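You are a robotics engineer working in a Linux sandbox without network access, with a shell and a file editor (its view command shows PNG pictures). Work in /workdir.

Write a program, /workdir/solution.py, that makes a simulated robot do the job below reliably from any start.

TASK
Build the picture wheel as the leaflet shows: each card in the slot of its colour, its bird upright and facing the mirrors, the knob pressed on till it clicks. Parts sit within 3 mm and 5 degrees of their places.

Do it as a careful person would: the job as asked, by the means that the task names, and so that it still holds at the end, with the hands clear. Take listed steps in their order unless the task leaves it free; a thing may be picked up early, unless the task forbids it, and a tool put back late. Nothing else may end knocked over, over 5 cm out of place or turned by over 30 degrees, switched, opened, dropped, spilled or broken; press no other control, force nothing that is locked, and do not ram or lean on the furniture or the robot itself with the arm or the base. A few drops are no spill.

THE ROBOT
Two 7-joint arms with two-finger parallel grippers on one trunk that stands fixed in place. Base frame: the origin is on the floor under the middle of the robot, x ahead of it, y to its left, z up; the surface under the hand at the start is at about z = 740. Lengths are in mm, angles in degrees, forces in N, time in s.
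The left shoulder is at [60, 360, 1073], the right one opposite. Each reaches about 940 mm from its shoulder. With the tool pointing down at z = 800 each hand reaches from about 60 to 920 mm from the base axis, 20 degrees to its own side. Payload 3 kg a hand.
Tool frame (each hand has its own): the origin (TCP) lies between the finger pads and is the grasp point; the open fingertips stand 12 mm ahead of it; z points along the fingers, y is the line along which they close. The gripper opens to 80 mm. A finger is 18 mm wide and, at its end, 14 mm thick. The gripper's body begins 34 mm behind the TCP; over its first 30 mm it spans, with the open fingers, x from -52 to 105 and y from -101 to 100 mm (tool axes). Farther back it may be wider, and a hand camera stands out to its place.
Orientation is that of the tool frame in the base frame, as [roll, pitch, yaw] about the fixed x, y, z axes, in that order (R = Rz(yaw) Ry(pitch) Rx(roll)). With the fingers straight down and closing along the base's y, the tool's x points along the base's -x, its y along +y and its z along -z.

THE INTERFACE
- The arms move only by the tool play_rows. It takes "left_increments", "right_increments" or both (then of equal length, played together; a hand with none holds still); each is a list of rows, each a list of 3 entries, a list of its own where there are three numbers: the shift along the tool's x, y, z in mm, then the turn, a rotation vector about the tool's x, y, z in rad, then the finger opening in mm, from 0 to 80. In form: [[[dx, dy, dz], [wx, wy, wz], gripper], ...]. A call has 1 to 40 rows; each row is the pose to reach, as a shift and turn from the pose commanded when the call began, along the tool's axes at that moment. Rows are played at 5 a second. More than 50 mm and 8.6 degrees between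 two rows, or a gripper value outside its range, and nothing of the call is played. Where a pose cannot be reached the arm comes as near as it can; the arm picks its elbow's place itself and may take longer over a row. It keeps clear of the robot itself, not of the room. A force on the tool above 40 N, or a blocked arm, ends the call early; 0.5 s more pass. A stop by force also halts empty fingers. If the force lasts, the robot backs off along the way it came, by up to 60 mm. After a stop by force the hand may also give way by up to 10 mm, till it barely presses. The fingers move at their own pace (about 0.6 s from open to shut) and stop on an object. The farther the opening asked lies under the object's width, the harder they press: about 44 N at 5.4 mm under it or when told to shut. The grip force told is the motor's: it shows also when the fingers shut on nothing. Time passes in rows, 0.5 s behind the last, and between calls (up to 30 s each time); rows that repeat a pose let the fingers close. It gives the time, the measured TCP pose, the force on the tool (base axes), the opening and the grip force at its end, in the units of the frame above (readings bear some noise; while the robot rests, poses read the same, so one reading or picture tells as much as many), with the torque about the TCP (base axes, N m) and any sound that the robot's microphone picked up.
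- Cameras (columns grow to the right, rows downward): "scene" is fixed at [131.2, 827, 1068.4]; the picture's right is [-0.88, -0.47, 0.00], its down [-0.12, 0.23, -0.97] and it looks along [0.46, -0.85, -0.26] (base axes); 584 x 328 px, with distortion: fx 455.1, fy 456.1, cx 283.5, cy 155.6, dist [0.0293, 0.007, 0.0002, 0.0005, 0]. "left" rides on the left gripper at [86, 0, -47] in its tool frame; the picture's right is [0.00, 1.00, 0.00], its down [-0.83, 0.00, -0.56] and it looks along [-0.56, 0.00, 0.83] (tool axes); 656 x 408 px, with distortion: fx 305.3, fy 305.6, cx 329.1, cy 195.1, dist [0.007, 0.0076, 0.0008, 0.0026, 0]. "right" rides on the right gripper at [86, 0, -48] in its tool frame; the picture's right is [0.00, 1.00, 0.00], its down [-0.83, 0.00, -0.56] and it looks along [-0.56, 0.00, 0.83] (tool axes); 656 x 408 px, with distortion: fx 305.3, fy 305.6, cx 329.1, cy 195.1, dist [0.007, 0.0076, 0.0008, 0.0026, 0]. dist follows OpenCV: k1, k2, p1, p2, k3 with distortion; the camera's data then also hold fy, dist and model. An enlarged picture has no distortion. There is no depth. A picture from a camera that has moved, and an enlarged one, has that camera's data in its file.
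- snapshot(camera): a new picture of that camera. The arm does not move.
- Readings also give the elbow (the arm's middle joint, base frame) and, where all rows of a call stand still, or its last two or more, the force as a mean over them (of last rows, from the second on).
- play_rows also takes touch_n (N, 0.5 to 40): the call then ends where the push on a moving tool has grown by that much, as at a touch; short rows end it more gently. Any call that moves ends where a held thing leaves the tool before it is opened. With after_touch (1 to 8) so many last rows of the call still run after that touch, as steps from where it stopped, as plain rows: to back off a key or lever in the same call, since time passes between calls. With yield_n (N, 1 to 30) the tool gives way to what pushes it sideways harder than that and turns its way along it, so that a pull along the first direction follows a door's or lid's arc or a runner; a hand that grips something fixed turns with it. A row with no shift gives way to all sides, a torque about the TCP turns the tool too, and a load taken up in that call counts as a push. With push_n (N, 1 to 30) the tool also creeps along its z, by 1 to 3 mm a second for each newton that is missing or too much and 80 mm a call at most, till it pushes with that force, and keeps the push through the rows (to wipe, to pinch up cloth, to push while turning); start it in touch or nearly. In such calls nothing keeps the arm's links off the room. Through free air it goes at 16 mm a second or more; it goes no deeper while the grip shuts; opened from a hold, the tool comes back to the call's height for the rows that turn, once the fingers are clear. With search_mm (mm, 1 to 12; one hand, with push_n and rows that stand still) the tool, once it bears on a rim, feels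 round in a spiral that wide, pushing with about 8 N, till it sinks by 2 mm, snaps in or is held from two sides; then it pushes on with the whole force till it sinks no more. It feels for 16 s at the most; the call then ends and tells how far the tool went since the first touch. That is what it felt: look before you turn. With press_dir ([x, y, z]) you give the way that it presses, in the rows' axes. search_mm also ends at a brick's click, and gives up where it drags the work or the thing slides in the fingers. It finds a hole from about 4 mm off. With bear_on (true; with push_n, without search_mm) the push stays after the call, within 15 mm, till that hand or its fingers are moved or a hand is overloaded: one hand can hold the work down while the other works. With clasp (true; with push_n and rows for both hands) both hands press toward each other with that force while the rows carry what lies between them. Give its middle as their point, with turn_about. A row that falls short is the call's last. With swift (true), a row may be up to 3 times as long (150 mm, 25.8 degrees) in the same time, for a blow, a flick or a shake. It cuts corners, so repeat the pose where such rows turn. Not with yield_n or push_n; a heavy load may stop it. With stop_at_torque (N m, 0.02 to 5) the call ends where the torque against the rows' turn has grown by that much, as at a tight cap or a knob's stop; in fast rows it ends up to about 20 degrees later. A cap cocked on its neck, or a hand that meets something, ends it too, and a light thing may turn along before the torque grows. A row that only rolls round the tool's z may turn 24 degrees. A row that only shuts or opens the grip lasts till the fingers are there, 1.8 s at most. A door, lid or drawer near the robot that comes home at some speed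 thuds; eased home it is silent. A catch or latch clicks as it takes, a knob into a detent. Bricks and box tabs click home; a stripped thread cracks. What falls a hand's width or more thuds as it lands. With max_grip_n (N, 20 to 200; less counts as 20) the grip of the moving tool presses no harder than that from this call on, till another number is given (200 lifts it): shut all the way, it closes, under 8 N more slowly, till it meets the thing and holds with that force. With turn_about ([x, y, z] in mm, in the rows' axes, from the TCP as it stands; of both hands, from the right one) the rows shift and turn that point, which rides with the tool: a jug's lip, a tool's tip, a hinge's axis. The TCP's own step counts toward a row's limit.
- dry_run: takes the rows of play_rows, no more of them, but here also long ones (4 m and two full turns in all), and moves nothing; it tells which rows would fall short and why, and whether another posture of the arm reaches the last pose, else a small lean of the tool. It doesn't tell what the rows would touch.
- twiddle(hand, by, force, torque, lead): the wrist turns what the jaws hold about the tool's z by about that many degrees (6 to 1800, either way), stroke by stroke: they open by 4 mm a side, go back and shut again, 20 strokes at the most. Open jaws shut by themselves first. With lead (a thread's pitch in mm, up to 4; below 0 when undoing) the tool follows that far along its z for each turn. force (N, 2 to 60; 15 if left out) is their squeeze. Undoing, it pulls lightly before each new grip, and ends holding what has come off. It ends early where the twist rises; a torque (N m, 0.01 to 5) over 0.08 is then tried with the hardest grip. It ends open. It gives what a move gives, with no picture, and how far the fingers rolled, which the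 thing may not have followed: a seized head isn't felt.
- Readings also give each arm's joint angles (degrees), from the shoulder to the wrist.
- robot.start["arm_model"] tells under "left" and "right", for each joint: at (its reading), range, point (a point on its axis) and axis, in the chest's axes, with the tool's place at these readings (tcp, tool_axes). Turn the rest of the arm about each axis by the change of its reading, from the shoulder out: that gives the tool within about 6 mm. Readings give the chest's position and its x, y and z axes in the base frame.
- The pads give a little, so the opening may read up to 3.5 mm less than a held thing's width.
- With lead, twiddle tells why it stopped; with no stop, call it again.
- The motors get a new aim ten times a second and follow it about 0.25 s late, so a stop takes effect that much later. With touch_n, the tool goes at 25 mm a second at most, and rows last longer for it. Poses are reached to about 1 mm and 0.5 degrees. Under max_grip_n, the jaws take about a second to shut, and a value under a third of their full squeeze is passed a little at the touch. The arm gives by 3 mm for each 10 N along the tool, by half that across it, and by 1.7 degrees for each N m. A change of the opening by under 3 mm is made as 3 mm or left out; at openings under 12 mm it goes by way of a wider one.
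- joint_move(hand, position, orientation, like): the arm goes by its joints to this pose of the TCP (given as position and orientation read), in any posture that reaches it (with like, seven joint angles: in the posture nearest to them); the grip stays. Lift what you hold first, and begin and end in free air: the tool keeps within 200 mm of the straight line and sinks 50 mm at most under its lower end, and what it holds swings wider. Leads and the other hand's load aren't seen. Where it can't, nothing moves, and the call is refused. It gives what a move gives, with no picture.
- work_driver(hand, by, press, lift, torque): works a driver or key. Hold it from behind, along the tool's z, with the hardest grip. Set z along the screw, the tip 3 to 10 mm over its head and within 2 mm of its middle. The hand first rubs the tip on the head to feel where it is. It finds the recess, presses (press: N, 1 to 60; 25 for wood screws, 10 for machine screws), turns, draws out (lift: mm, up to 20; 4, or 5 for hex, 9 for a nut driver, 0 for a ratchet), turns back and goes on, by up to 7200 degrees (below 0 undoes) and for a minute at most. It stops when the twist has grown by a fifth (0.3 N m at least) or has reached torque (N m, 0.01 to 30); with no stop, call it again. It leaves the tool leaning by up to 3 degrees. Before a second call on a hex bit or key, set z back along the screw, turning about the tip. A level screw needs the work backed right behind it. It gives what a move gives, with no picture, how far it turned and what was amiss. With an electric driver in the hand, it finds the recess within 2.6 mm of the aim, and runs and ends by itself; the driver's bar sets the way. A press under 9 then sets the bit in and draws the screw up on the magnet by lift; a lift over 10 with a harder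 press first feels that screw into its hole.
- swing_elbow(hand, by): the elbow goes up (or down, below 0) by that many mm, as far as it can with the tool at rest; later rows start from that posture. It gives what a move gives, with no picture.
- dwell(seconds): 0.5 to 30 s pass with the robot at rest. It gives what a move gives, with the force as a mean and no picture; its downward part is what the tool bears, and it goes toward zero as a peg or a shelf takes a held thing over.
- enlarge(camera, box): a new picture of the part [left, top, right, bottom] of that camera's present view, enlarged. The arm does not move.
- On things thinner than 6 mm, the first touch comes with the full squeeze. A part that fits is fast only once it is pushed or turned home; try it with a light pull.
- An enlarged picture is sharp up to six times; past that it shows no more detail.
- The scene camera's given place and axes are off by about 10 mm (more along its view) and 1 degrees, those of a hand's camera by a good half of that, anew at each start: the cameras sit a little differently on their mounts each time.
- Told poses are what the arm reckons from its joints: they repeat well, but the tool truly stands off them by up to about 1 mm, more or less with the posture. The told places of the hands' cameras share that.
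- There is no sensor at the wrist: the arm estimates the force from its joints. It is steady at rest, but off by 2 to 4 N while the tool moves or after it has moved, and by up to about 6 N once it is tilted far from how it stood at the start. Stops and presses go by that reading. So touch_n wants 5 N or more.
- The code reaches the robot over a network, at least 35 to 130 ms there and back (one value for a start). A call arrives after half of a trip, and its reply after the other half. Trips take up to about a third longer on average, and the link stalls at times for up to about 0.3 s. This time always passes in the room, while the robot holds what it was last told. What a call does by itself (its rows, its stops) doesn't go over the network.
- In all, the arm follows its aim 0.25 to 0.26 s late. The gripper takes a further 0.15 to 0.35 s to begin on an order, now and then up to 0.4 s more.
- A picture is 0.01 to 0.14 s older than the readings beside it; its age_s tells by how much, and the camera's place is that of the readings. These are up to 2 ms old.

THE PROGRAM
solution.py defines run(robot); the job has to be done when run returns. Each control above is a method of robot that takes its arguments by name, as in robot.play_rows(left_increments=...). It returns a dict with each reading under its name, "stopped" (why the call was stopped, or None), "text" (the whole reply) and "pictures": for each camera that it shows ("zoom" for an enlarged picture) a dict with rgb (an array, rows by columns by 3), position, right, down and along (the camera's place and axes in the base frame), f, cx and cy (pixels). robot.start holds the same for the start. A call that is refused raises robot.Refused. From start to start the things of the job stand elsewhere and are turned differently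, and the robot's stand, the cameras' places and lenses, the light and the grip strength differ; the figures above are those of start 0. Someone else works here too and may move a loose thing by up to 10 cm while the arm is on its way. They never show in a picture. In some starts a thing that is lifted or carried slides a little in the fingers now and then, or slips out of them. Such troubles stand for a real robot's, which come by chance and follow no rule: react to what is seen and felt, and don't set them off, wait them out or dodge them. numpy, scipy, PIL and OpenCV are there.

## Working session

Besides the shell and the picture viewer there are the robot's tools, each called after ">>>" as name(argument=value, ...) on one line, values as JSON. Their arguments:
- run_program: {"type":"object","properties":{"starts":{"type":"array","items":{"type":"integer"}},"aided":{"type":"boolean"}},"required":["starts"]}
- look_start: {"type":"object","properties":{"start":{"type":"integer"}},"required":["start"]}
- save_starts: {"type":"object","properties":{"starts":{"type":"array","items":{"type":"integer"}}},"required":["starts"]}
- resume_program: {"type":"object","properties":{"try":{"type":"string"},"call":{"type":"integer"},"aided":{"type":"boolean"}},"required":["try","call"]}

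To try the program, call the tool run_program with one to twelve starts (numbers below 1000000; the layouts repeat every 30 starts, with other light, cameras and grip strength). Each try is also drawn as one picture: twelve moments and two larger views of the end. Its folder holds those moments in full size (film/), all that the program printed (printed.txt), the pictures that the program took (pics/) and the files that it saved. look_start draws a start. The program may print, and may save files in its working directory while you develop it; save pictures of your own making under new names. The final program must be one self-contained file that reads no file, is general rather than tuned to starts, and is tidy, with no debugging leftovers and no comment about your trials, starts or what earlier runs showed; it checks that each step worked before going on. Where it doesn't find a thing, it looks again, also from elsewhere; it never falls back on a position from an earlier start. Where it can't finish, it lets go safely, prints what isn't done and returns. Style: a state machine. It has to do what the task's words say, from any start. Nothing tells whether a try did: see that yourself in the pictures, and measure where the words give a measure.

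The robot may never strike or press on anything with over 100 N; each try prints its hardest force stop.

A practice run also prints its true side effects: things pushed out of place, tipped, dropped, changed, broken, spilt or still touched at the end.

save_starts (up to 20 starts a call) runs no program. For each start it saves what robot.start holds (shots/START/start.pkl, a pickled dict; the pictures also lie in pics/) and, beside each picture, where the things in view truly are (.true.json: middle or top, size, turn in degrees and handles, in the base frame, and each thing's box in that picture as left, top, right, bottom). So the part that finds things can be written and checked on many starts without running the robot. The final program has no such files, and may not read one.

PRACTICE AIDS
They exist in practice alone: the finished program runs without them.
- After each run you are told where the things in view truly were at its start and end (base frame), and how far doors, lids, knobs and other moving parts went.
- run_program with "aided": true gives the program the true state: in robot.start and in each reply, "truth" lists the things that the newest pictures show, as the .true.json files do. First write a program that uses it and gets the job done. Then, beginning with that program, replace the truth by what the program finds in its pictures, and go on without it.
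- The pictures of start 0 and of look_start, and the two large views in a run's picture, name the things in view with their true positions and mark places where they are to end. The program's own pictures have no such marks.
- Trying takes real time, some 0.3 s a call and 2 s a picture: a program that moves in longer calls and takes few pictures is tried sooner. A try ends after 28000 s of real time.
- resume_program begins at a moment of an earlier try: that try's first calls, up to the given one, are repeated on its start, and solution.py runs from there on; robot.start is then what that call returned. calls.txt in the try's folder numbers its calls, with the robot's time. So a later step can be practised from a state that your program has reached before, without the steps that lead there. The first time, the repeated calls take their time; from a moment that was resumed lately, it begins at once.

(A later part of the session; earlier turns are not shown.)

```bash
cd /workdir && sed -n 1,330p src/h_job.py
```

```text
# ---------------------------------------------------------------- the job

ORDER = ("bearing", "platter", "drum") + COLOURS + ("knob",)
# Places from which the table is searched (y mirrored for the right hand), and the views that calibrate a camera.
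LOOKOUTS = ((640, 240), (520, 0), (450, 400), (760, 420), (760, 60), (400, 180))
ALL_ROUND = ((-45, 0, 270), (0, -15, 270), (50, 20, 280), (90, 40, 330), (135, -5, 260), (190, -20, 270))
# Ways in which the knob's hole may face, in the tool frame, for one handing over to make it face down.
EASY_HOLES = [turn(axis, by) @ -Z for axis in (X, -X, -Y) for by in range(0, 61, 10)]
MOST_LEAN = 24.0  # how far a tool may lean while it puts a part on
UNFIT = 45.0  # the cost of a hold with which a part cannot be put on
HEADROOM = 133.0  # hand and load travel this high over the table
MEETING = np.array([480.0, 0.0, 250.0])  # where a part changes hands; z over the table, at the least
MOST_TRIES = 10  # for each part


def unease(hole):
    """The angle between a way of the knob's hole and the nearest easy one."""
    return angle(hole, max(EASY_HOLES, key=hole.dot))


class Job:
    """The state machine. Each state is a method that returns the next one, or None at the end.

    The usual way:       survey, then for each part next_step, locate, grasp, consider, aim, insert, check;
                         turn_wheel where a slot is out of reach, press for the knob, review before and
                         after the knob, and at last finish and report.
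    From grasp:          topple or slide_out, where a part has fallen so that it cannot be taken.
    From consider:       inspect_card, inspect_knob, hand_over or set_down, till the part is held the right way.
    From check:          push_down, press or grasp, where the part does not sit right.
    After any Trouble:   recover, or give_up once a part has used up its tries.
    """

    def __init__(self, robot):
        readings = [robot.start]
        self.left, self.right = Hand(robot, "left", readings), Hand(robot, "right", readings)
        self.scene, self.state = Scene(), self.survey
        self.name, self.hand, self.other = "foot", self.right, self.left  # the part in work, its hand, the free hand
        self.order, self.tries = list(ORDER), dict.fromkeys(("foot",) + ORDER, 0)
        self.calibrated = self.wheel_lost = False
        self.hole_seen = False  # the knob's pose tells where its hole is
        self.in_doubt = False  # the card in the fingers may lie any way round
        self.on_wheel = False  # the part may have been left on the wheel
        self.reviewed, self.rechecked, self.sought = set(), set(), set()
        self.views = []  # the pictures in which a thing was measured last
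        self.blocked = []  # grasps on whose way the fingers met something
        self.missed = None  # where the last look before a grasp did not find the part

    def run(self):
        while self.state is not None:
            try:
                self.state = self.state()
            except Trouble as trouble:
                print(f"{self.name}: {trouble}")
                self.tries[self.name] += 1
                over = self.tries[self.name] - MOST_TRIES
                self.state = self.recover if over < 0 else self.give_up if over < 2 else self.report

    def spend_try(self, state):
        """Counts a try for the part in work, and leads on to a state unless the tries are used up."""
        self.tries[self.name] += 1
        return state if self.tries[self.name] < MOST_TRIES else self.give_up

    # ------------------------------------------------------------ getting about

    def partner(self, hand):
        return self.left if hand is self.right else self.right

    def room(self, hand, poses, partner=True):
        """How far the hand, at these poses, stays from the leaflet and the other hand."""
        tall = [self.partner(hand).body()] * partner + [self.scene.leaflet] * (self.scene.leaflet is not None)
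        points = np.vstack([cloud(body.shapes, body.pose) for body in tall] + [np.zeros((1, 3))])
        shapes = hand.shapes()
        return min(clearance(shapes, at, points) for at in poses)

    def raised(self, hand, at):
        return shifted(at, Z * max(0.0, self.scene.table + HEADROOM - lowest(hand.shapes(), at)))

    def travel(self, hand, target, within=5.0):
        """Up, over all that stands on the table, and down again; the other hand makes way."""
        if gap(hand.tool, target) < 12 and twist(hand.tool, target) < 8:
            return hand.reach(target, within=within)
        aloft = shifted(self.raised(hand, pose(hand.tool[:3, 3] - Z * 50, tool_axes(yaw_of(hand.tool)))), Z * 50)
        if hand.elbow_astray() and self.room(hand, [aloft]) > 35 and hand.strain(aloft) == 0:
            hand.move(self.raised(hand, hand.tool), aloft)
            hand.raise_elbow(aloft)
        start, end, partner = self.raised(hand, hand.tool), self.raised(hand, target), self.partner(hand)
        crossing = hand.side * (end[1, 3] - partner.tool[1, 3]) < 120 and not partner.part
        if crossing or self.room(hand, [end]) < min(12 if partner.part else 25, self.room(hand, [end], False)):
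            self.park(partner)
        wanted, ways = min(20, self.room(hand, [start, end]) - 2), []
        for detour in (0, 60, -60, 120, 200):
            aside = (-detour, 0.3 * abs(detour) * hand.side, 0.3 * detour)
            via = self.raised(hand, shifted(hand.midway(start, end), aside))
            on_way = hand.between(start, via, (0.35, 0.7, 1)) + hand.between(via, end, (0.3, 0.65))
            strain = max(map(hand.strain, on_way)) - max(hand.strain(start), hand.strain(end))
            ways.append((max(0, wanted - self.room(hand, on_way)) + 0.2 * max(0, strain - 10), via))
            if ways[-1][0] == 0:
                break
        return hand.reach(start, min(ways, key=first)[1], end, target, within=within)

    def park(self, hand):
        self.travel(hand, pose((450, 480 * hand.side, self.scene.table + 300), tool_axes(0)), within=40)

    def vantages(self, hand, point, yaws, distance=240, pitch=-3, thing=None):
        """Poses that look at a point from these yaws (mirrored for the left hand), those with a free view first."""
        bodies, found = self.scene.bodies(but=thing) if thing else [], []
        for yaw in yaws:
            ways = []
            for nearer, tilt in ((0, 0), (40, 0), (30, -18), (0, 18), (50, -32)):
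                at = self.raised(hand, hand.vantage(point, distance - nearer, -hand.side * yaw, pitch + tilt))
                if hand.strain(at) < 25 and self.room(hand, [at], False) > 15:
                    hidden = not unhidden((at @ hand.eye)[:3, 3], point[None], bodies)[0]
                    ways.append((2 * hidden + 2 * (hand.strain(at) > 0) + (self.room(hand, [at]) < 30), at))
                    if ways[-1][0] == 0:
                        break
            found += sorted(ways, key=first)[:1]
        return [at for _, at in sorted(found, key=first)]

    def look_from(self, hand, at, point, radius):
        self.travel(hand, at, within=30)
        return hand.look(point, radius, [self.partner(hand).body()])

    def view_of(self, hand, point, radius, yaws, distance=240, pitch=-3):
        """A picture of a point from the first of these yaws that has room."""
        for at in self.vantages(hand, point, yaws, distance, pitch)[:1]:
            return self.look_from(hand, at, point if radius else None, radius)
        raise Trouble("there is no room to look")

    def take_post(self, yaw=90):
        """Brings the free hand to where it sees the wheel from the side."""
        other, tip = self.other, carry(self.scene.at["foot"], Z * TIP_HEIGHT)
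        posts = [other.vantage(tip, distance, -yaw * other.side, 40) for distance in (360, 400, 440)]
        if min(gap(other.tool, post) for post in posts) > 20:
            post = max(posts, key=lambda each: min(30, self.room(other, [self.raised(other, each)])))
            self.travel(other, post, within=30)

    def watch(self, point, radius, yaw=90):
        self.take_post(yaw)
        return self.other.look(point, radius, [self.hand.body()])

    # ------------------------------------------------------------ finding things

    def measure(self, hand, name, rough, or_nearby=True):
        """Looks at a thing from several sides and notes its pose; tells whether it is there."""
        point = middle_of(name, rough)
        yaws = (-8, 46, 120, -45, 180) if name in COLOURS else (0, 75, 130, -45, 180)
        extent = EXTENT["platter" if name == "foot" and "platter" in self.scene.built else name]
        poses = []
        for at in self.vantages(hand, point, yaws, 240 + 40 * (extent > 60), thing=name):
            if all(angle((at @ hand.eye)[:3, 2], (other @ hand.eye)[:3, 2]) > 21 for other in poses):
                poses.append(at)
        count = 2 if self.missed is None else 3
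        self.views = [self.look_from(hand, at, point, extent + 14) for at in poses[:count]]
        if not self.views:
            return False
        body = self.scene.identify(self.views, name, rough, 12)
        # Wood may pass for a fallen card, so a poor fit of one counts only once the search has been in vain.
        choosy = name in COLOURS and HOLDER not in body.shapes and name not in self.sought
        if body.quality > (0.75 if choosy else GOOD):
            self.scene.at[name] = body.pose
            return True
        nearby = self.scene.sightings(self.views[0], name, fallen=True) if or_nearby else []
        return any(seen.quality > GOOD and self.measure(hand, name, seen.pose, False) for seen in nearby[:1])

    def overlook(self, hand, point):
        return self.view_of(hand, point, None, (0, 40, 90, 140), 440, -12)

    def find(self, hand, name):
        """Measures a thing where it was seen last, or else looks all over the table for it."""
        last = self.scene.at.get(name)
        if last is not None and self.measure(hand, name, last):
            return
        if name != "foot":
            self.scene.at.pop(name, None)
        for x, y in ([] if last is None else [last[:2, 3] * (1, hand.side)]) + list(LOOKOUTS):
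            yaws = np.roll((0, 40, 90, 140), -self.tries[name])
            for at in self.vantages(hand, np.array([x, y * hand.side, self.scene.table]), yaws, 440, -12)[:1]:
                self.travel(hand, at, within=30)
                seen = []
                for view in hand.scan(name in COLOURS, [self.partner(hand).body()]):
                    seen += [body for body in self.scene.sightings(view, name, fallen=True)
                             if hand.side * body.place[1] > -260]
                    if any(body.quality > 0.7 for body in seen):
                        break
                likeliest = sorted(seen, key=lambda body: -body.quality)[:2]
                if any(self.measure(hand, name, body.pose) for body in likeliest):
                    return
        self.sought.add(name)
        raise Trouble(f"the {name} is nowhere to be seen")

    def note_cards(self, view):
        """Notes the cards that a wide view shows, so that the hand keeps clear of them."""
        for colour in COLOURS:
            if colour not in self.scene.built:
                seen = self.scene.sightings(view, colour)
                if seen and seen[0].quality > GOOD:
                    self.scene.at[colour] = seen[0].pose

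    # ------------------------------------------------------------ states: getting to know the table

    def survey(self):
        """Looks over the table with both hands, calibrates their cameras, and notes where things are."""
        scene = self.scene
        overviews = {}
        for hand in (self.left, self.right):
            hand.mount.reset()
            overviews[hand] = self.overlook(hand, np.array([640, 240 * hand.side, scene.table]))
        scene.leaflet = find_leaflet(overviews.values(), scene.table)
        scene.at.pop("foot", None)
        seen = [body for view in overviews.values() for body in scene.sightings(view, "foot")]
        if seen:
            scene.at["foot"] = max(seen, key=lambda body: body.quality).pose
        self.calibrate(self.right)
        reference = scene.at["foot"]
        self.calibrate(self.left)
        if gap(reference, scene.at["foot"]) > 5:
            raise Trouble("the two hands do not see the foot in the same place")
        self.left.mount.offset = reference[:3, 3] - scene.at["foot"][:3, 3]
        scene.at["foot"], scene.table = reference, reference[2, 3]
        scene.leaflet = find_leaflet(overviews.values(), scene.table)
        left, right = overviews.values()
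        for name, *views in (("platter", left, right), ("drum", left, right), ("bearing", left), ("knob", right)):
            seen = [body for view in views for body in scene.sightings(view, name) if body.quality > GOOD]
            if seen:
                scene.at[name] = max(seen, key=merit).pose
        self.note_cards(right)
        self.calibrated = True
        return self.next_step

    def calibrate(self, hand):
        """Finds how the camera sits on the hand, from views of the foot from all round."""
        self.park(self.partner(hand))
        if "foot" not in self.scene.at:
            self.find(hand, "foot")
        point = middle_of("foot", self.scene.at["foot"])
        views = []
        for yaw, pitch, distance in ALL_ROUND:
            at = self.raised(hand, hand.vantage(point, distance, -hand.side * yaw, pitch))
            if self.room(hand, [at]) > 25 and hand.strain(at) < 10:
                views.append(self.look_from(hand, at, point, EXTENT["foot"] + 15))
        foot = Body(MODELS["foot"], self.scene.at["foot"], (15, 15, 6, 0.1, 0.1, 0))
        for reach in (30, 4, 1.5):
            fit(views, [foot], reach, self.scene.bodies(but="foot"), loose=0.3, calibrate=hand.mount)
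        if foot.quality < 0.75 or len(views) < 4:
            raise Trouble(f"the {hand.name} camera could not be calibrated")
        self.scene.at["foot"] = foot.pose

    def next_step(self):
        """Picks the first part that is not on the wheel yet, and the hand for it."""
        scene = self.scene
        undone = [name for name in self.order if name not in scene.built]
        stage = undone[0] if undone else "end"
        self.hand, self.other = (self.left, self.right) if stage in ("bearing", "platter") else (self.right, self.left)
        if stage in ("knob", "end") and stage not in self.reviewed:
            self.reviewed.add(stage)
            return self.review
        if not undone:
            return self.finish
        self.name = stage
        if self.other.side * (self.other.tool[1, 3] - scene.at["foot"][1, 3]) < 200:
            self.park(self.other)
        if self.on_wheel:
            return self.check
        if stage in COLOURS and not self.serves(bearing_of(-scene.seat(stage)[:3, 0])):
            return self.turn_wheel
        return self.locate

    # ------------------------------------------------------------ states: taking a part

    def locate(self):
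        """Finds the part and measures how it stands."""
        scene, name = self.scene, self.name
        if name == "drum":
            cards = [scene.at[colour][:3, 3] for colour in COLOURS if colour in scene.at]
            if 0 < len(cards) < len(COLOURS):
                point = np.median(cards, axis=0)
                self.note_cards(self.view_of(self.hand, point, 150, (0, 30, -30, 60), 340))
        self.find(self.hand, name)
        if name == "knob":
            self.seek_hole()
        return self.grasp

    def note_hole(self, view, centre):
        """Turns the knob's pose to where a view shows its hole, if it does."""
        way, plainness = find_hole(view, centre)
        if plainness > 0.4:
            self.scene.at["knob"], self.hole_seen = pose(centre, align(-Z, way)), True
        return plainness > 0.4

    def seek_hole(self):
        """Looks round the knob for its hole, which stays unseen if it faces the table."""
        centre = self.scene.at["knob"][:3, 3]
        if any(self.note_hole(view, centre) for view in self.views) or self.hole_seen:
            return
        for at in self.vantages(self.hand, centre, (190, 110, 30, -50), 260, 18, "knob"):
            view = self.look_from(self.hand, at, centre, EXTENT["knob"])
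            ball = fit([view], [Body(MODELS["knob"], pose(centre), (1, 1, 1, 0, 0, 0))], 3)
            if self.note_hole(view, ball.place):
                return

    def onward(self, hand, hold):
        """How poorly a way of holding the part serves to put it on; from UNFIT on it has to change hands."""
        if by_edges(self.name, hold):
            square = abs(hold[2, 0] * hold[1, 1]) > 0.99 and middle_of(self.name, hold)[0] < 0
            return UNFIT + 15 + 10 * hold[0, 2] + 30 * (not square)
        if lean(hold) > MOST_LEAN + 8:
            return UNFIT + (180 - lean(hold)) / 4 + 10 * hold[0, 2] + inverse(hold)[2, 3] / 10
        tool = self.mounting_pose(hand, hold)
        slant = lean(hold) * (1.4 if self.name in COLOURS else 0.5)
        return slant + 2 * hand.strain(shifted(tool, Z * 60)) + 20 * (abs(hand.roll(tool)) > 130)

    def grasps(self, hand):
        """Poses of the tool on the part, each with how poorly it serves the step that follows."""
        at = self.scene.at[self.name]
        if self.name != "knob":
            yield from ((at @ grip, self.onward(hand, inverse(grip))) for grip in grips(self.name)
                        if lean(at @ grip) < 62)
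            return
        for yaw, pitch in itertools.product(range(0, 360, 5), (0, -15, -30, 12)):
            axes = tool_axes(yaw, pitch)
            if self.hole_seen:
                hole = axes.T @ -at[:3, 2]
                cost = min(1.4 * angle(hole, Z), 10 + 1.4 * unease(hole), 34) / 3
            else:
                cost = abs(pitch) / 5
            yield pose(at[:3, 3], axes) @ pose(-Z * (GRIPS["knob"][0] - 2 + abs(pitch) / 15)), cost + abs(pitch) / 15

    def best_grasp(self, hand, nadir):
        """The grasp that is least awkward and keeps clearest of all else, and its cost."""
```

```bash
cd /workdir && sed -n 330,620p src/h_job.py
```

```text
        """The grasp that is least awkward and keeps clearest of all else, and its cost."""
        name, scene = self.name, self.scene
        points, best = scene.obstacles(but=name), (np.inf, None)
        for tool, cost in self.grasps(hand):
            width, opening = span(name, inverse(tool) @ scene.at[name])
            jaws = fingers(round(opening))
            cost += abs(hand.roll(tool)) / 100 + 2 * hand.strain(tool) + max(0, lean(tool) - 30) / 2
            cost += 40 * sum(gap(tool, at) < 10 and abs(wrap(yaw_of(tool) - yaw_of(at), 180)) < 25
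                             for at in self.blocked)
            cost += 10 * max(0, scene.table + (-1 if name in COLOURS else 1) - lowest(jaws, tool))
            cost += 2 * max(0, scene.table + 19 - lowest(PALM, tool))
            if cost < best[0] and nadir is not None:
                cost += 150 * clutter(nadir, tool, width / 2 + 3, opening / 2 + 16, scene.table)
            if cost < best[0]:
                room = min(clearance(jaws + PALM, tool @ pose(-Z * up), points) for up in (0, APPROACH))
                cost += 3 * max(0, 8 - room) if room > -1 else np.inf
            best = min(best, (cost, tool), key=first)
        return best

    def take(self, hand, hold, standoff):
        """Has a last look at the part, and shuts the fingers on it so that it lies in them at hold."""
        name, scene, partner = self.name, self.scene, self.partner(hand)
        width, hand.opening = span(name, hold)
        self.travel(hand, scene.at[name] @ inverse(hold) @ pose(-Z * standoff))
        view = hand.look(middle_of(name, scene.at[name]), EXTENT[name] + 6, [partner.body()])
        if name == "knob":
            slack = (1, 1, 1, 0, 0, 0) if partner.part else (2, 2, 1.5, 0, 0, 0)
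        elif partner.part or angle(scene.at[name][:3, 2], Z) > 20:
            slack = (1, 1, 1, 0.5, 0.5, 0.5)
        else:
            slack = (2, 0.2, 0.2, 0.2, 0.5, 0.5) if name in COLOURS else (2, 2, 0.5, 0.5, 0.5, 0.5)
        part = fit([view], [Body(scene.shapes(name), scene.at[name], slack)], 4, scene.bodies(but=name))
        least = GOOD * (0.5 if name in COLOURS else 0.8)
        if part.quality < least or gap(part.pose, scene.at[name]) > (4 if partner.part else 3):
            part.pose = scene.at[name]
            # A part that is found in the same place once more is only hard to see from this close.
            if self.missed is None or gap(self.missed, part.pose) > 1.5:
                self.missed = part.pose
                raise Trouble(f"the {name} is not where it was")
        tool = part.pose @ inverse(hold)
        hand.settle(tool @ pose(-Z * (APPROACH - 10)), within=0.7)
        # For the edges of a card that lies flat, the fingertips go down till they touch what it lies on.
        step, allowed, force = (1.5, 8, 20) if by_edges(name, hold) else (3, 2.5, GRIPS[name][1])
        if hand.lower(tool, step=step) > allowed:
            self.blocked.append(tool)
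            raise Trouble(f"the fingers met something on their way to the {name}")
        hand.grip(0, force)
        if not max(1.0, width - 5) < hand.width < width + 2.5:
            raise Trouble(f"the fingers did not close on the {name}")
        hand.part, hand.hold, hand.hold_width, self.missed = name, hold, hand.width, None
        del scene.at[name]

    def grasp(self):
        """Takes the part, with the free hand if that does much better, and lifts it."""
        name, scene, nadir = self.name, self.scene, None
        at = scene.at[name]
        if name == "bearing" and abs(at[2, 2]) < 0.4:
            return self.spend_try(self.topple)
        if name in ("bearing", "knob"):
            nadir = self.view_of(self.hand, at[:3, 3], 45, (75, 120, 10, 170), 240, -30)
        cost, tool = self.best_grasp(self.hand, nadir)
        if cost > UNFIT:
            rival = self.best_grasp(self.other, nadir)
            if rival[0] < cost - 10:
                self.hand, self.other, tool = self.other, self.hand, rival[1]
        if name in COLOURS and scene.off_rim(name) < (45 if tool is None else 3):
            return self.spend_try(self.slide_out)
        if tool is None:
            if name in COLOURS:  # there may be room once the other cards have left their holders
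                self.order.remove(name)
                self.order.insert(-1, name)
            raise Trouble(f"there is no way to take the {name}")
        if name in COLOURS:
            self.in_doubt = self.tries[name] > 0 or angle(at[:3, 2], Z) > 12
            if not self.in_doubt:
                scene.holders[name] = at
        self.take(self.hand, inverse(tool) @ at, APPROACH)
        self.hand.move(shifted(self.hand.tool, Z * 25), step=8)
        return self.consider

    def topple(self):
        """Tips the bearing over with the shut fingers, where it has come to stand on its rim."""
        name, hand, scene = self.name, self.hand, self.scene
        centre, heading = scene.at[name][:3, 3], bearing_of(scene.at[name][:3, 2])
        points = scene.obstacles(but=name)

        def awkwardness(push):
            tightness = sum(max(0, 15 - clearance(fingers(1) + PALM, at, points)) for at in push)
            return tightness + hand.strain(push[0]) + abs(hand.roll(push[0])) / 100

        pushes = [[pose(centre + Z * 18 + along * toward(heading + way), tool_axes(heading + yaw))
                   for along in (-21, 0, 20)] for way, yaw in itertools.product((0, 180), repeat=2)]
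        start, end, beyond = min(pushes, key=awkwardness)
        hand.opening = 1.0
        self.travel(hand, shifted(start, Z * 25))
        hand.settle(shifted(start, Z * 15), within=0.7)
        if hand.lower(start) < 2.5:
            hand.lower(end, step=2)
            scene.at[name] = pose(beyond[:3, 3] - Z * 27)
        hand.move(shifted(hand.tool, Z * 25), step=8)
        return self.locate

    def best_slide(self):
        """The hand, the pose of its shut fingers on a flat card, and the shift that takes the card into the open."""
        name, scene = self.name, self.scene
        at, points = scene.at[name], scene.obstacles(but=name)
        view = self.overlook(self.hand, middle_of(name, at))
        space = bare_table(view, scene.table, [Body(MODELS[name], at), scene.wheel()])[1]
        card = cloud(MODELS[name], at)

        def crowding(shift):
            swept = card + np.linspace(shift / 4, shift, 4)[:, None]
            spare = np.linalg.norm((swept - scene.at["foot"][:3, 3])[..., :2], axis=-1) - FOOT_RADIUS
            bumps = np.mean(np.minimum(space(swept), spare) < 1)
            return 300 * bumps - min(space(swept[-1]).min(), 20) - min(spare[-1].min(), 60) + np.linalg.norm(shift) / 20

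        def freedom(tool):
            return min(clearance(fingers(1) + PALM, tool, points), space(tool[:3, 3]).min() - 10, 8)

        spots = [(0, y, CARD_HEIGHT / 2 + z) for y in (0, 12, -12, 23, -23) for z in (0, 18, -18, 29, -29)
                 if abs(y) + abs(z) < 50]
        tools = [pose(carry(at, spot) + Z * 13.5, tool_axes(yaw)) for spot in spots for yaw in range(0, 360, 15)]
        tools = sorted(tools, key=freedom, reverse=True)[:12]
        shifts = [length * toward(heading) for length in (15, 40, 70, 100) for heading in range(0, 360, 10)]
        for shift in sorted(shifts, key=crowding)[:40]:
            for tool, hand in itertools.product(tools, (self.hand, self.other)):
                if all(hand.strain(each) < 5 and freedom(each) > 1.5
                       for each in hand.between(tool, shifted(tool, shift), np.linspace(0, 1, 7))):
                    return hand, tool, shift
        raise Trouble(f"there is no way to slide the {name} card")

    def slide_out(self):
        """Turns the empty slots toward a card that lies by the wheel, and slides it away under the fingertips."""
        name, scene = self.name, self.scene
        way = middle_of(name, scene.at[name]) - scene.at["foot"][:3, 3]
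        taken = [bearing_of(-scene.seat(each)[:3, 0]) - bearing_of(way) for each in COLOURS if each in scene.built]
        by = max(range(-180, 180, 5), key=lambda each: min([90, *abs(wrap(np.add(taken, each)))]) - abs(each) / 10)
        if abs(by) > 5:
            self.rotate(by)
        hand, tool, shift = self.best_slide()
        hand.opening = 1.0
        self.travel(hand, shifted(tool, Z * 25))
        hand.settle(shifted(tool, Z * 10), within=0.7)
        if hand.lower(shifted(tool, -Z * 2), step=1.5) > 5:
            hand.move(shifted(tool, Z * 25), step=8)
            raise Trouble(f"the fingers met something on their way to the {name} card")
        hand.move(shifted(hand.tool, shift), step=6, push_n=7)
        hand.move(shifted(hand.tool, Z * 25), step=8)
        scene.at[name] = shifted(scene.at[name], shift)
        return self.next_step

    # ------------------------------------------------------------ states: a part in the hand

    def refit_load(self, views, wheel=None):
        """Measures how the part lies in the fingers, and the wheel with it; tells how far either moved."""
        name, hand, scene = self.name, self.hand, self.scene
        slack = (4, 4, 4, 0, 0, 0) if name == "knob" else (3, 3, 4, 3, 3, 1.5)
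        if name in COLOURS:
            slack = (np.array([(4, 0.7, 4), (0.7, 8, 0.7)]) @ np.abs(hand.hold[:3, :3])).ravel()
        among, parts = scene.bodies(but="foot") if wheel is not None else scene.bodies(), []
        for slide in (0, 7, 14):
            parts.append(Body(MODELS[name], shifted(hand.load, slide * hand.tool[:3, 2]), slack))
            for reach in (6, 4):
                fit(views, parts[-1:] + [wheel] * (wheel is not None), reach, among,
                    loose=[0.1] + [1.0] * (len(views) - 1), rounds=5)
            if parts[-1].quality > 0.7:
                break
        part = max(parts, key=lambda body: body.quality)
        if part.quality < GOOD:
            raise Trouble(f"the {name} does not lie in the fingers as it should")
        moved = gap(part.pose, hand.load)
        hand.hold = inverse(hand.tool) @ part.pose
        if wheel is not None:
            self.wheel_lost = wheel.quality < GOOD
            if self.wheel_lost:
                raise Trouble("the wheel is not where it was")
            moved = max(moved, gap(wheel.pose, scene.at["foot"]))
            scene.at["foot"] = wheel.pose
        return moved

    def consider(self):
        """Goes on to put the part on, if it is known to lie in the fingers the right way round."""
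        if self.name == "knob":
            return self.inspect_knob
        if by_edges(self.name, self.hand.hold) and self.best_meeting() is None:
            return self.spend_try(self.set_down)
        if self.name in COLOURS and self.in_doubt:
            return self.inspect_card
        return self.aim if self.onward(self.hand, self.hand.hold) < UNFIT else self.spend_try(self.hand_over)

    def show(self, yaw, pitch):
        """Holds the part out beside the wheel, and looks at it with both cameras."""
        hand, radius = self.hand, EXTENT[self.name] + 5
        x, y, z = carry(self.scene.at["foot"], Z * 200)
        self.travel(hand, pose((np.clip(x, 460, 600), y + 150 * hand.side, z), tool_axes(-yaw * hand.side, pitch)))
        point = middle_of(self.name, hand.load)
        return [hand.look(point, radius), self.watch(point, radius)]

    def inspect_card(self):
        """Finds which way round a card lies in the fingers, from a view of its picture."""
        hand = self.hand
        for yaw, pitch in ((90, 65),) if by_edges(self.name, hand.hold) else ((20, 0), (160, 0)):
            views = self.show(yaw, pitch)
            card = self.scene.recognise(views, self.name, self.scene.turned(self.name, hand.load), 14, (0.1, 1.5))
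            slant = min(angle(card.pose[:3, 0], view.place - middle_of(self.name, card.pose)) for view in views)
            if card.quality > GOOD and slant < 76:
                hand.hold, self.in_doubt = inverse(hand.tool) @ card.pose, False
                self.refit_load(views)
                return self.consider
        print(f"{self.name}: its picture does not show")
        return self.spend_try(self.set_down)

    def inspect_knob(self):
        """Finds the hole of the knob in the fingers; unless it can face down, the other hand takes over."""
        hand = self.hand
        if self.hole_seen and lean(hand.hold) > 2 * MOST_LEAN:
            return self.spend_try(self.hand_over)
        self.hole_seen = False
        for pitch in (65, 0):
            views = self.show(90, pitch)
            self.refit_load(views)
            if any(self.note_hole(view, hand.load[:3, 3]) for view in views[::-1]):
                hand.hold = inverse(hand.tool) @ self.scene.at.pop("knob")
                return self.aim if lean(hand.hold) < MOST_LEAN else self.spend_try(self.hand_over)
        return self.spend_try(self.hand_over)

    def takeovers(self):
        """Poses of the free hand on the part, in the frame of the hand that has it, each with its cost."""
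        hold, steps = self.hand.hold, range(-60, 61, 10)
        if self.name != "knob":
            yield from ((hold @ grip, self.onward(self.other, inverse(grip))) for grip in grips(self.name)
                        if not by_edges(self.name, inverse(grip)))
            return
        for about_y, about_x, spin in itertools.product(steps, steps, (90, -90)):
            if abs(about_y * about_x) > 900:  # tilted far both ways, the fingers of the two hands catch on each other
                continue
            axes = turn(Y, about_y) @ turn(X, 180 + about_x) @ turn(Z, spin)
            hole = axes.T @ -hold[:3, 2]
            cost = angle(hole, Z) / 2 if angle(hole, Z) < MOST_LEAN - 4 else 20 + unease(hole) / 3
            yield (pose(hold[:3, 3], axes) @ pose(-Z * GRIPS["knob"][0]),
                   self.hole_seen * cost + np.hypot(about_y, about_x) / 15)

    def best_meeting(self):
        """Where the giving tool goes, and the other one in its frame, for both to hold the part; or None."""
        giver, taker = self.hand, self.other
        tips, palm = cloud(fingers(giver.width), pose()), cloud(PALM, pose())
        best, least = None, np.inf
        for grasp, cost in sorted(self.takeovers(), key=lambda each: each[1]):
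            if cost >= least:
                break
            jaws = fingers(round(span(self.name, inverse(grasp) @ giver.hold)[1]))
            on_way = [grasp @ pose(-Z * back) for back in (0, 12, 25)]
            if any(min(clearance(jaws, at, tips) + 5, clearance(jaws + PALM, at, palm), clearance(PALM, at, tips)) < 6
                   for at in on_way):
                continue
            level = align(Z - grasp[:3, 2], Y * taker.side)
            for spin in range(0, 360, 15):
                axes = turn(Y, spin) @ level
                tool = pose(MEETING + Z * self.scene.table - axes @ giver.hold[:3, 3], axes)
                ends = (tool, tool @ pose(-Z * 4 * APPROACH), tool @ grasp, tool @ grasp @ pose(-Z * 2 * APPROACH))
                lift = max(0, self.scene.table + HEADROOM - min(lowest(PALM, at) for at in ends))
                tool, total = shifted(tool, Z * lift), cost + lift / 20
                for hand, at in ((giver, tool), (taker, tool @ grasp)):
                    total += hand.strain(at) + max(0, abs(hand.roll(at) - 47 * hand.side) - 70) / 4
                    total += max(0, angle(at[:3, 2], -Z) - 70) / 10
                if total < least:
                    best, least = (tool, grasp), total
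        return best

    def hand_over(self):
        """Passes the part to the other hand, in which it lies another way round."""
        name, giver, taker = self.name, self.hand, self.other
        meeting = self.best_meeting()
        if meeting is None:
            return self.set_down
        tool, grasp = meeting
        hold = inverse(grasp) @ giver.hold
        self.travel(giver, tool)
        self.refit_load([giver.look(middle_of(name, giver.load), EXTENT[name] + 6)])
        self.scene.at[name] = giver.load
        try:
            self.take(taker, hold, 2 * APPROACH)
        except Trouble:
            self.scene.at.pop(name)
            taker.let_go()
            raise
        self.hand, self.other = taker, giver
        giver.let_go()
        giver.move(giver.tool @ pose(-Z * 95))
        return self.consider
```

```bash
cd /workdir && sed -n 620,910p src/h_job.py
```

```text
    def free_spot(self, radius):
        """A place on the bare table with nothing round it."""
        hand, scene = self.hand, self.scene
        point = scene.at["foot"][:3, 3] + Y * hand.side * 230
        places, space = bare_table(self.overlook(hand, point), scene.table)
        score = np.minimum(space(places), radius) - 0.03 * np.linalg.norm(places - point, axis=-1)
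        score -= np.maximum(0, 200 - hand.side * (places[..., 1] - scene.at["foot"][1, 3]))
        score -= np.maximum(0, np.abs(places[..., 0] - 540) - 170)
        return places[np.unravel_index(np.argmax(score), score.shape)]

    def set_down(self):
        """Puts the part on the bare table."""
        name, hand, scene = self.name, self.hand, self.scene
        spot = self.free_spot(EXTENT[name] + 50)
        axes = tool_axes(-70 * hand.side)
        if name != "knob":
            ways = (axes @ hand.hold[:3, :3]).T
            axes = align(max([*ways, *-ways], key=Z.dot), Z) @ axes
        tool = pose(spot - axes @ hand.hold[:3, 3], axes)
        tool = shifted(tool, Z * (scene.table - lowest(hand.shapes(), tool)))
        self.travel(hand, shifted(tool, Z * 15))
        hand.lower(shifted(tool, -Z * 1.0), touch=6, step=2.5)
        scene.at[name] = hand.load
        hand.let_go()
        return self.locate

    # ------------------------------------------------------------ states: putting a part on

    def mounting_pose(self, hand, hold):
        """The pose of a tool that holds the part at its seat."""
        name, seat = self.name, self.scene.seat(self.name)
        if name == "platter":
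            seat = pose(seat[:3, 3], turn(Z, self.first_slot()))
        turns = (0,) if name in COLOURS + ("platter",) else range(0, 360, 45)
        tools = [seat @ pose(axes=turn(Z, by)) @ inverse(hold) for by in turns]
        return min(tools, key=lambda tool: 0.05 * abs(wrap(yaw_of(tool))) + 9 * hand.strain(shifted(tool, Z * 60)))

    def entry(self):
        """How far above its seat the part begins to go on."""
        return SLOT_DEPTH if self.name in COLOURS else TIP_HEIGHT + UNDERSIDE.get(self.name, 0) - SEAT[self.name]

    def aim(self):
        """Holds the part over its place, and measures both together with the two cameras."""
        name, hand, scene = self.name, self.hand, self.scene
        for _ in range(3):
            self.travel(hand, self.raised(hand, shifted(self.mounting_pose(hand, hand.hold), Z * (self.entry() + 8))))
            middle = middle_of(name, hand.load)
            if name in COLOURS:
                point, radius = (middle + scene.seat(name)[:3, 3]) / 2 + Z * 10, 80
            else:
                height, radius = (95, 100) if name == "platter" else (120, 70)
                point = carry(scene.at["foot"], Z * height)
            own = hand.look(middle if name == "platter" else point, radius if name in COLOURS else EXTENT[name] + 25)
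            views = [own, self.watch(point, radius)]
            if name == "platter":
                views.append(self.watch(point, radius, 140 if scene.at["foot"][0, 3] < 520 else 45))
            if self.refit_load(views, scene.wheel(1.2)) < 4:
                return self.insert
        raise Trouble(f"the {name} does not keep still over its place")

    def insert(self):
        """Lowers the part onto its seat, feeling for the way in if it meets a rim, and lets go."""
        name, hand, scene = self.name, self.hand, self.scene
        seated = self.mounting_pose(hand, hand.hold)
        hover = shifted(seated, Z * (self.entry() + 3))
        floor = carry(scene.at["foot"], Z * (TIP_HEIGHT - 29))[2]
        goal = shifted(seated, Z * (-0.7 if name in COLOURS else max(0.0, floor - seated[2, 3])))
        self.on_wheel = True
        self.rechecked.clear()
        if gap(hand.tool, hover) > 15 and hand.lower(shifted(hover, Z * 5), step=5) > 3:
            raise Trouble(f"something is in the way of the {name}")
        hand.settle(hover)
        hand.clicked = self.other.clicked = False
        allowed = 4.5 if name == "knob" else 3.5
        short = hand.lower(goal, step=2 if name in COLOURS else 3)
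        if short > allowed and name not in COLOURS:  # it may only have rubbed
            short = hand.lower(goal, step=2)
        # Feeling round with a part that is threaded already would bring the hand down on the spindle's tip.
        if short > allowed and not scene.is_threaded(name, hand.load) and (name not in COLOURS or self.tries[name] > 0):
            hand.feel_in(9)
        # A part that binds on the spindle would lift the foot with it; it is left there, to be pushed down.
        if hand.tool[2, 3] - goal[2, 3] > allowed and not scene.is_threaded(name, hand.load):
            hand.move(shifted(hover, Z * 8), step=3)
            self.in_doubt = self.tries[name] > 0
            raise Trouble(f"the {name} did not go in")
        hand.let_go()
        return self.press if name == "knob" and not hand.clicked else self.check

    def press(self):
        """Presses the knob home with the tips of the shut fingers."""
        hand = self.hand
        top = pose(carry(self.scene.seat("knob"), Z * 24), tool_axes(yaw_of(hand.tool)))
        self.travel(hand, shifted(top, Z * 25))
        hand.grip(1, 20)
        hand.settle(shifted(top, Z * 8), within=0.7)
        hand.lower(top, step=2)
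        for force in (14, 22, 30):
            if not hand.clicked:
                hand.stay(10, push_n=force)
        if not hand.clicked:
            hand.move(shifted(hand.tool, -Z * 12), step=1, touch_n=7)
        hand.move(shifted(top, Z * 25), step=8)
        return self.check

    def push_down(self):
        """Pushes bearing or platter home where it has caught on the spindle, from aslant, a finger on each side."""
        name, hand, scene = self.name, self.hand, self.scene
        top = carry(scene.seat(name), Z * MODELS[name][0].points[:, 2].max())
        high_side = -25 * scene.at[name][:3, 2] * (1, 1, 0)
        homes = [pose(top + high_side, tool_axes(yaw, -53)) @ pose((8.3, 0, -13.6)) for yaw in range(0, 360, 15)]
        points = scene.obstacles(but=name)

        def awkwardness(at):
            back = at @ pose(-Z * 60)
            tightness = max(0, 15 - clearance(PALM, at, points)) + max(0, 30 - self.room(hand, [back], partner=False))
            across_tilt = abs(high_side @ np.cross(at[:3, 1], Z))  # the fingers level it only along their own line
            return hand.strain(at) + hand.strain(back) + abs(hand.roll(at)) / 50 + tightness + 7 * across_tilt

        home = min(homes, key=awkwardness)
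        above = shifted(home, Z * (gap(scene.at[name], scene.seat(name)) + 7))
        hand.opening = 15.0
        self.travel(hand, above @ pose(-Z * APPROACH))
        hand.settle(above @ pose(-Z * (APPROACH - 10)), within=0.7)
        if hand.lower(above) < 3:
            hand.lower(shifted(home, -Z * 6), touch=20, step=2)
        hand.move(hand.tool @ pose((0, 0, -45)), step=10)
        return self.check

    def check(self):
        """Measures with both cameras whether the part sits in its place."""
        name, hand, scene = self.name, self.hand, self.scene
        point = middle_of(name, scene.seat(name))
        yaw = -hand.side * bearing_of(-scene.seat(name)[:3, 0])
        yaws = (0, 50, 130)
        if name in COLOURS:
            yaws = sorted((yaw + 45, yaw - 45, yaw + 135, yaw - 135), key=lambda each: abs(wrap(each - 70)) > 100)
        radius = EXTENT[name] + (25 if name != "platter" else 8)
        views = [self.view_of(hand, point, radius, yaws, 240, 5), self.watch(point, radius)]
        last_seen = scene.at.pop(name, scene.seat(name))
        part = scene.seated_fit(views, name)
        self.on_wheel = False
        if name == "knob" and part.quality > GOOD and not (hand.clicked or self.other.clicked):
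            self.tries[name] += 1
            proud = gap(part.pose, scene.seat(name)) > 1.2
            if self.tries[name] < MOST_TRIES and (proud or self.tries[name] < 3):
                return self.press
        if not scene.is_seated(name, part):
            if part.quality < GOOD:
                scene.at[name] = last_seen
                raise Trouble(f"the {name} is not in its place on the wheel")
            print(f"{name}: it does not sit right")
            scene.at[name] = part.pose
            if name == "knob":
                return self.spend_try(self.press)
            return self.spend_try(self.push_down if scene.is_threaded(name, part.pose) else self.grasp)
        if name == "platter":
            scene.at["foot"] = pose(scene.at["foot"][:3, 3], turn(Z, bearing_of(part.pose[:3, 0])))
        scene.set_built(scene.built + [name])
        return self.next_step

    # ------------------------------------------------------------ states: the wheel as a whole

    def serves(self, azimuth, margin=0):
        """Whether the right hand can put a card into a slot that lies this way from the spindle."""
        slots = [pose(self.scene.at["foot"][:3, 3], turn(Z, azimuth + off)) @ self.scene.on_foot("red")
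                 for off in (-margin, margin)]
        tools = [slot @ pose(Z * (GRIPS["red"][0] + up), tool_axes(-90)) for slot in slots for up in (0, 85)]
        return abs(wrap(azimuth + 15)) < 115 - margin and max(map(self.right.strain, tools)) == 0

    def first_slot(self):
        """The way that a slot should lie from the spindle, for the hand to serve it and up to three after it."""
        def run(azimuth):
            return np.cumprod([self.serves(azimuth - 45 * k, 8) for k in range(4)]).sum()
        return max(np.arange(67.5, -125, -7.5), key=run)

    def twist_drum(self, by, back):
        """Takes the drum by its collar, turns it, and turns it back by a little."""
        top = carry(self.scene.at["foot"], Z * (SEAT["drum"] + 66))
        hand = min((self.right, self.left), key=lambda each: each.strain(pose(top, tool_axes(-80 * each.side))))
        collar = pose(top, tool_axes(-80 * hand.side - by / 2))
        hand.opening = 40.0
        self.travel(hand, shifted(collar, Z * 25))
        hand.settle(shifted(collar, Z * 20), within=0.7)
        if hand.lower(collar) > 2.5:
            raise Trouble("the fingers met something on their way to the drum's collar")
        hand.grip(0, 20)
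        start = hand.tool
        hand.move(*[pose(start[:3, 3], turn(Z, each) @ start[:3, :3]) for each in (by / 2, by, by - back)], rest=1)
        hand.let_go()

    def rotate(self, by):
        """Turns the wheel by the drum, which is then set back into the middle of its play, and measures it anew."""
        self.twist_drum(by + 4 * np.sign(by), 4 * np.sign(by))
        self.scene.at["foot"] = self.scene.at["foot"] @ pose(axes=turn(Z, by))
        self.find(self.right, "foot")

    def turn_wheel(self):
        """Brings the next slot round to where the hand can serve it and the three after it."""
        scene = self.scene
        self.find(self.right, "foot")
        self.rotate(wrap(self.first_slot() - bearing_of(-scene.seat(self.name)[:3, 0]) - 10) + 10)
        if not self.serves(bearing_of(-scene.seat(self.name)[:3, 0])):
            raise Trouble("the wheel did not come round")
        return self.next_step

    def straighten(self, colour):
        """Sets a card that leans in its slot upright, by a pinch at its top."""
        tools = [self.scene.seat(colour) @ pose(Z * 55, tool_axes(yaw)) for yaw in (90, -90)]
        hand, tool = min(itertools.product((self.right, self.left), tools),
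                         key=lambda way: way[0].strain(way[1]) + way[0].side + abs(way[0].roll(way[1])) / 100)
        hand.opening = 22.0
        self.travel(hand, shifted(tool, Z * 20))
        hand.settle(shifted(tool, Z * 14))
        if hand.lower(tool, step=3) > 2.5:
            raise Trouble(f"the fingers met something on their way to the {colour} card")
        hand.grip(0, 20)
        hand.let_go()

    def review(self):
        """Looks over all that is built; what is amiss is put right or done again."""
        scene = self.scene
        point = carry(scene.at["foot"], Z * 75)
        poses = self.vantages(self.right, point, (170, 80, -10, 35, 125), 280, 0)
        views = [self.look_from(self.right, at, point, 95) for at in poses[:3]]
        views.append(self.watch(point, 85))
        self.wheel_lost = fit(views, [scene.wheel(1.5)], 4, scene.bodies(but="foot"), loose=0.6).quality < GOOD
        if self.wheel_lost:
            self.reviewed.clear()
            raise Trouble("the wheel is not where it was")
        mends = []
        for name in [each for each in scene.built if each not in ("bearing", "platter")]:
            part = scene.seated_fit(views, name)
            skew = wrap(bearing_of(part.pose[:3, 0]) - bearing_of(scene.seat(name)[:3, 0]), 45)
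            if not scene.is_seated(name, part) and name not in self.rechecked:
                print(f"{name}: it needs a closer look")
                self.rechecked.add(name)
                scene.set_built([each for each in scene.built if each != name])
                self.on_wheel = True
                self.tries[name] += 1
                self.reviewed.clear()
                return self.next_step if self.tries[name] < MOST_TRIES else self.give_up
            if name in COLOURS and angle(part.pose[:3, 2], Z) > 3:
                mends.append((name, self.straighten, (name,)))
            elif name == "drum" and abs(skew) > 2.6 and "knob" not in scene.built:
                mends.append((name, self.twist_drum, (-skew, 0)))
        mends = [mend for mend in mends if self.tries[mend[0]] < MOST_TRIES - 2]
        for name, mend, arguments in mends:
            self.tries[name] += 1
            mend(*arguments)
        return self.review if mends else self.next_step

    # ------------------------------------------------------------ states: when it goes wrong, and the end

    def recover(self):
        """Frees the fingers, finds the wheel again if it has moved, and goes on from what is held."""
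        hand, scene = self.hand, self.scene
        if not self.calibrated:
            return self.survey
        if not hand.part and hand.opening == 0:
            if self.name not in scene.at and self.name not in scene.built:
                scene.at[self.name] = pose(hand.tool[:3, 3] * (1, 1, 0) + Z * (scene.table + BOARD))
                self.on_wheel = np.linalg.norm((hand.tool - scene.at["foot"])[:2, 3]) < 110
            hand.let_go()
        if self.wheel_lost:
            self.park(hand)
            self.find(self.other, "foot")
            self.wheel_lost = False
        return self.consider if hand.part else self.next_step

    def give_up(self):
        if self.hand.part:
            self.set_down()
        return self.finish

    def finish(self):
        for hand in (self.right, self.left):
            self.park(hand)
        return self.report

    def report(self):
        undone = [name for name in ORDER if name not in self.scene.built]
        print("Not done: " + ", ".join(undone) if undone else "The picture wheel is built.")


def run(robot):
    Job(robot).run()
```

```bash
cd /workdir && cat tmp/wb2.py; cat tmp/ov.py; cat dev/build.py; cat dev/ed.py; cat tmp/last.py
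```

```text
import sys; sys.path.insert(0,'/workdir/tmp')
from ov import *
import pickle; np.set_printoptions(precision=2)
R=pickle.load(open('tmp/wb.pkl','rb')); P=[0,2,50,98,100]
for ref in ('foot','table','wide'):
    D=np.array([r[ref] for r in R]); print(ref,'G-R',np.percentile(D[:,0],P),'B-G',np.percentile(D[:,1],P),'260:',[r[ref] for r in R if r['run']=='062_start260'])
for name in COLOURS:
    for ref in (None,'foot','table','wide'):
        med=ref and np.median([r[ref] for r in R],axis=0); H=[]
        for r in R:
            if name not in r: continue
            d=r[ref]-med if ref else np.zeros(2); rgb=np.clip((r[name]+8)*np.exp([d[0],0,-d[1]])-8,0,255)
            h,s=hue_and_strength(rgb); H.append((HUES[name][0]+np.median(wrap(h-HUES[name][0])),np.median(s)))
        H=np.array(H); print('|' if ref else name[:4]+' %d'%len(H),'%.0f..%.0f sd%.1f s%.2f..%.2f'%(H[:,0].min(),H[:,0].max(),H[:,0].std(),H[:,1].min(),H[:,1].max()),end=' ')
    print()
import glob,os,cv2,json,sys,numpy as np
sys.path.insert(0,'/workdir/dev'); A=sys.argv[1:]; sys.argv=['x','final']
import build
G={'__name__':'x'}; exec(build.s,G); globals().update({k:v for k,v in G.items() if not k.startswith('__')})
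np.set_printoptions(precision=0,suppress=True)
def views(run):
    calls=[l.split() for l in open(run+'/calls.txt') if l.strip()]
    en=[c for c in calls if c[-1]=='enlarge']
    fs=sorted(glob.glob(run+'/pics/*_zoom.png'),key=lambda f:int(os.path.basename(f).split('_')[0])); fs=fs[len(fs)-len(en):]
    return dict((int(c[0]),f) for c,f in zip(en,fs))
def view(f):
    j=json.load(open(f[:-4]+'.json')); j['rgb']=cv2.imread(f)[...,::-1]; tcp=np.array(j['position'])
    return View(j,tcp,Mount(j,tcp))
if __name__=='__main__':
    V=views('runs/'+A[0]); ks=sorted(V)[:2]+[int(a) for a in A[1:]]
    for k in ks:
        v=view(V[k]); s=Scene()
        for name in ('drum','bearing'): print(k,name,[(b.place,round(b.quality,2),int(angle(b.pose[:3,2],Z))) for b in s.sightings(v,name)])
    cv2.imwrite('tmp/a.png',np.hstack([cv2.resize(cv2.imread(V[k]),(656,408)) for k in ks[:2]]))
"""build.py [final] [RUN@CALL[@state] ...] [extra.py]"""
import sys,glob,re,pickle,base64
s=''.join(open(f).read() if i==0 else '\n'+open(f).read() for i,f in enumerate(sorted(glob.glob('/workdir/src/*.py'))))
s=re.sub(r'\n{4,}','\n\n\n',s).rstrip()+'\n'
if 'final' not in sys.argv: s+=open('/workdir/dev/hooks.py').read()
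def resume_text(run,call,state=None):
    snap=[x for x in pickle.load(open(f'/workdir/runs/{run}/snaps.pkl','rb')) if x[0]==call and state in (None,x[1])][-1]
    L=pickle.load(open(f'/workdir/runs/{run}/rec.pkl','rb'))
    last=[{k:v for k,v in e[2].items() if k.startswith(('left_','right_'))} for e in L[:call+1] if isinstance(e[2],dict) and 'left_position' in e[2]][-1]
    print('resume at',snap[:2])
    clock=[e[2]['clock'] for e in L[:call+1] if isinstance(e[2],dict) and 'clock' in e[2]][-1]
    return '\nimport base64\n_RESUMES.append(_pk.loads(base64.b64decode(%r)))\n'%base64.b64encode(pickle.dumps((snap,last,clock)))
if __name__=='__main__':
    A=sys.argv[1:]
    for a in A:
        if '@' in a:
            f=a.split('@'); s+=resume_text(f[0],int(f[1]),f[2] if len(f)>2 else None)
    for a in A:
        if a.endswith('.py'): s+=open(a).read()
    open('/workdir/solution.py','w').write(s); compile(s,'solution.py','exec'); print(len(s.split('\n')),'lines')
J,E,F,H,S,A,C,M=('/workdir/src/'+n for n in ('h_job.py','e_find.py','d_fit.py','f_hand.py','g_scene.py','a_head.py','c_parts.py','b_models.py'))
K='/workdir/dev/hooks.py'
def sub(path, old, new):
    s=open(path).read()
    assert s.count(old)==1, (path, old[:70], s.count(old))
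    open(path,'w').write(s.replace(old,new))
def cut(path, start, end, new):
    s=open(path).read(); assert s.count(start)==1,(start,s.count(start)); a=s.index(start); b=s.index(end,a+1)
    open(path,'w').write(s[:a]+new+s[b:])
import sys,glob,os,cv2,numpy as np
rows=[]
for run in sys.argv[1:]:
    fs=sorted(glob.glob(f'/workdir/runs/{run}/pics/*_zoom.png'),key=lambda f:int(os.path.basename(f).split('_')[0]))[-4:-1]
    ims=[cv2.resize(cv2.imread(f),(656,408))[:,88:568].copy() for f in fs]
    cv2.putText(ims[0],run[-3:],(5,22),0,.7,(0,255,255),2); rows.append(np.hstack(ims))
cv2.imwrite('/workdir/tmp/a.png',np.vstack(rows))
```

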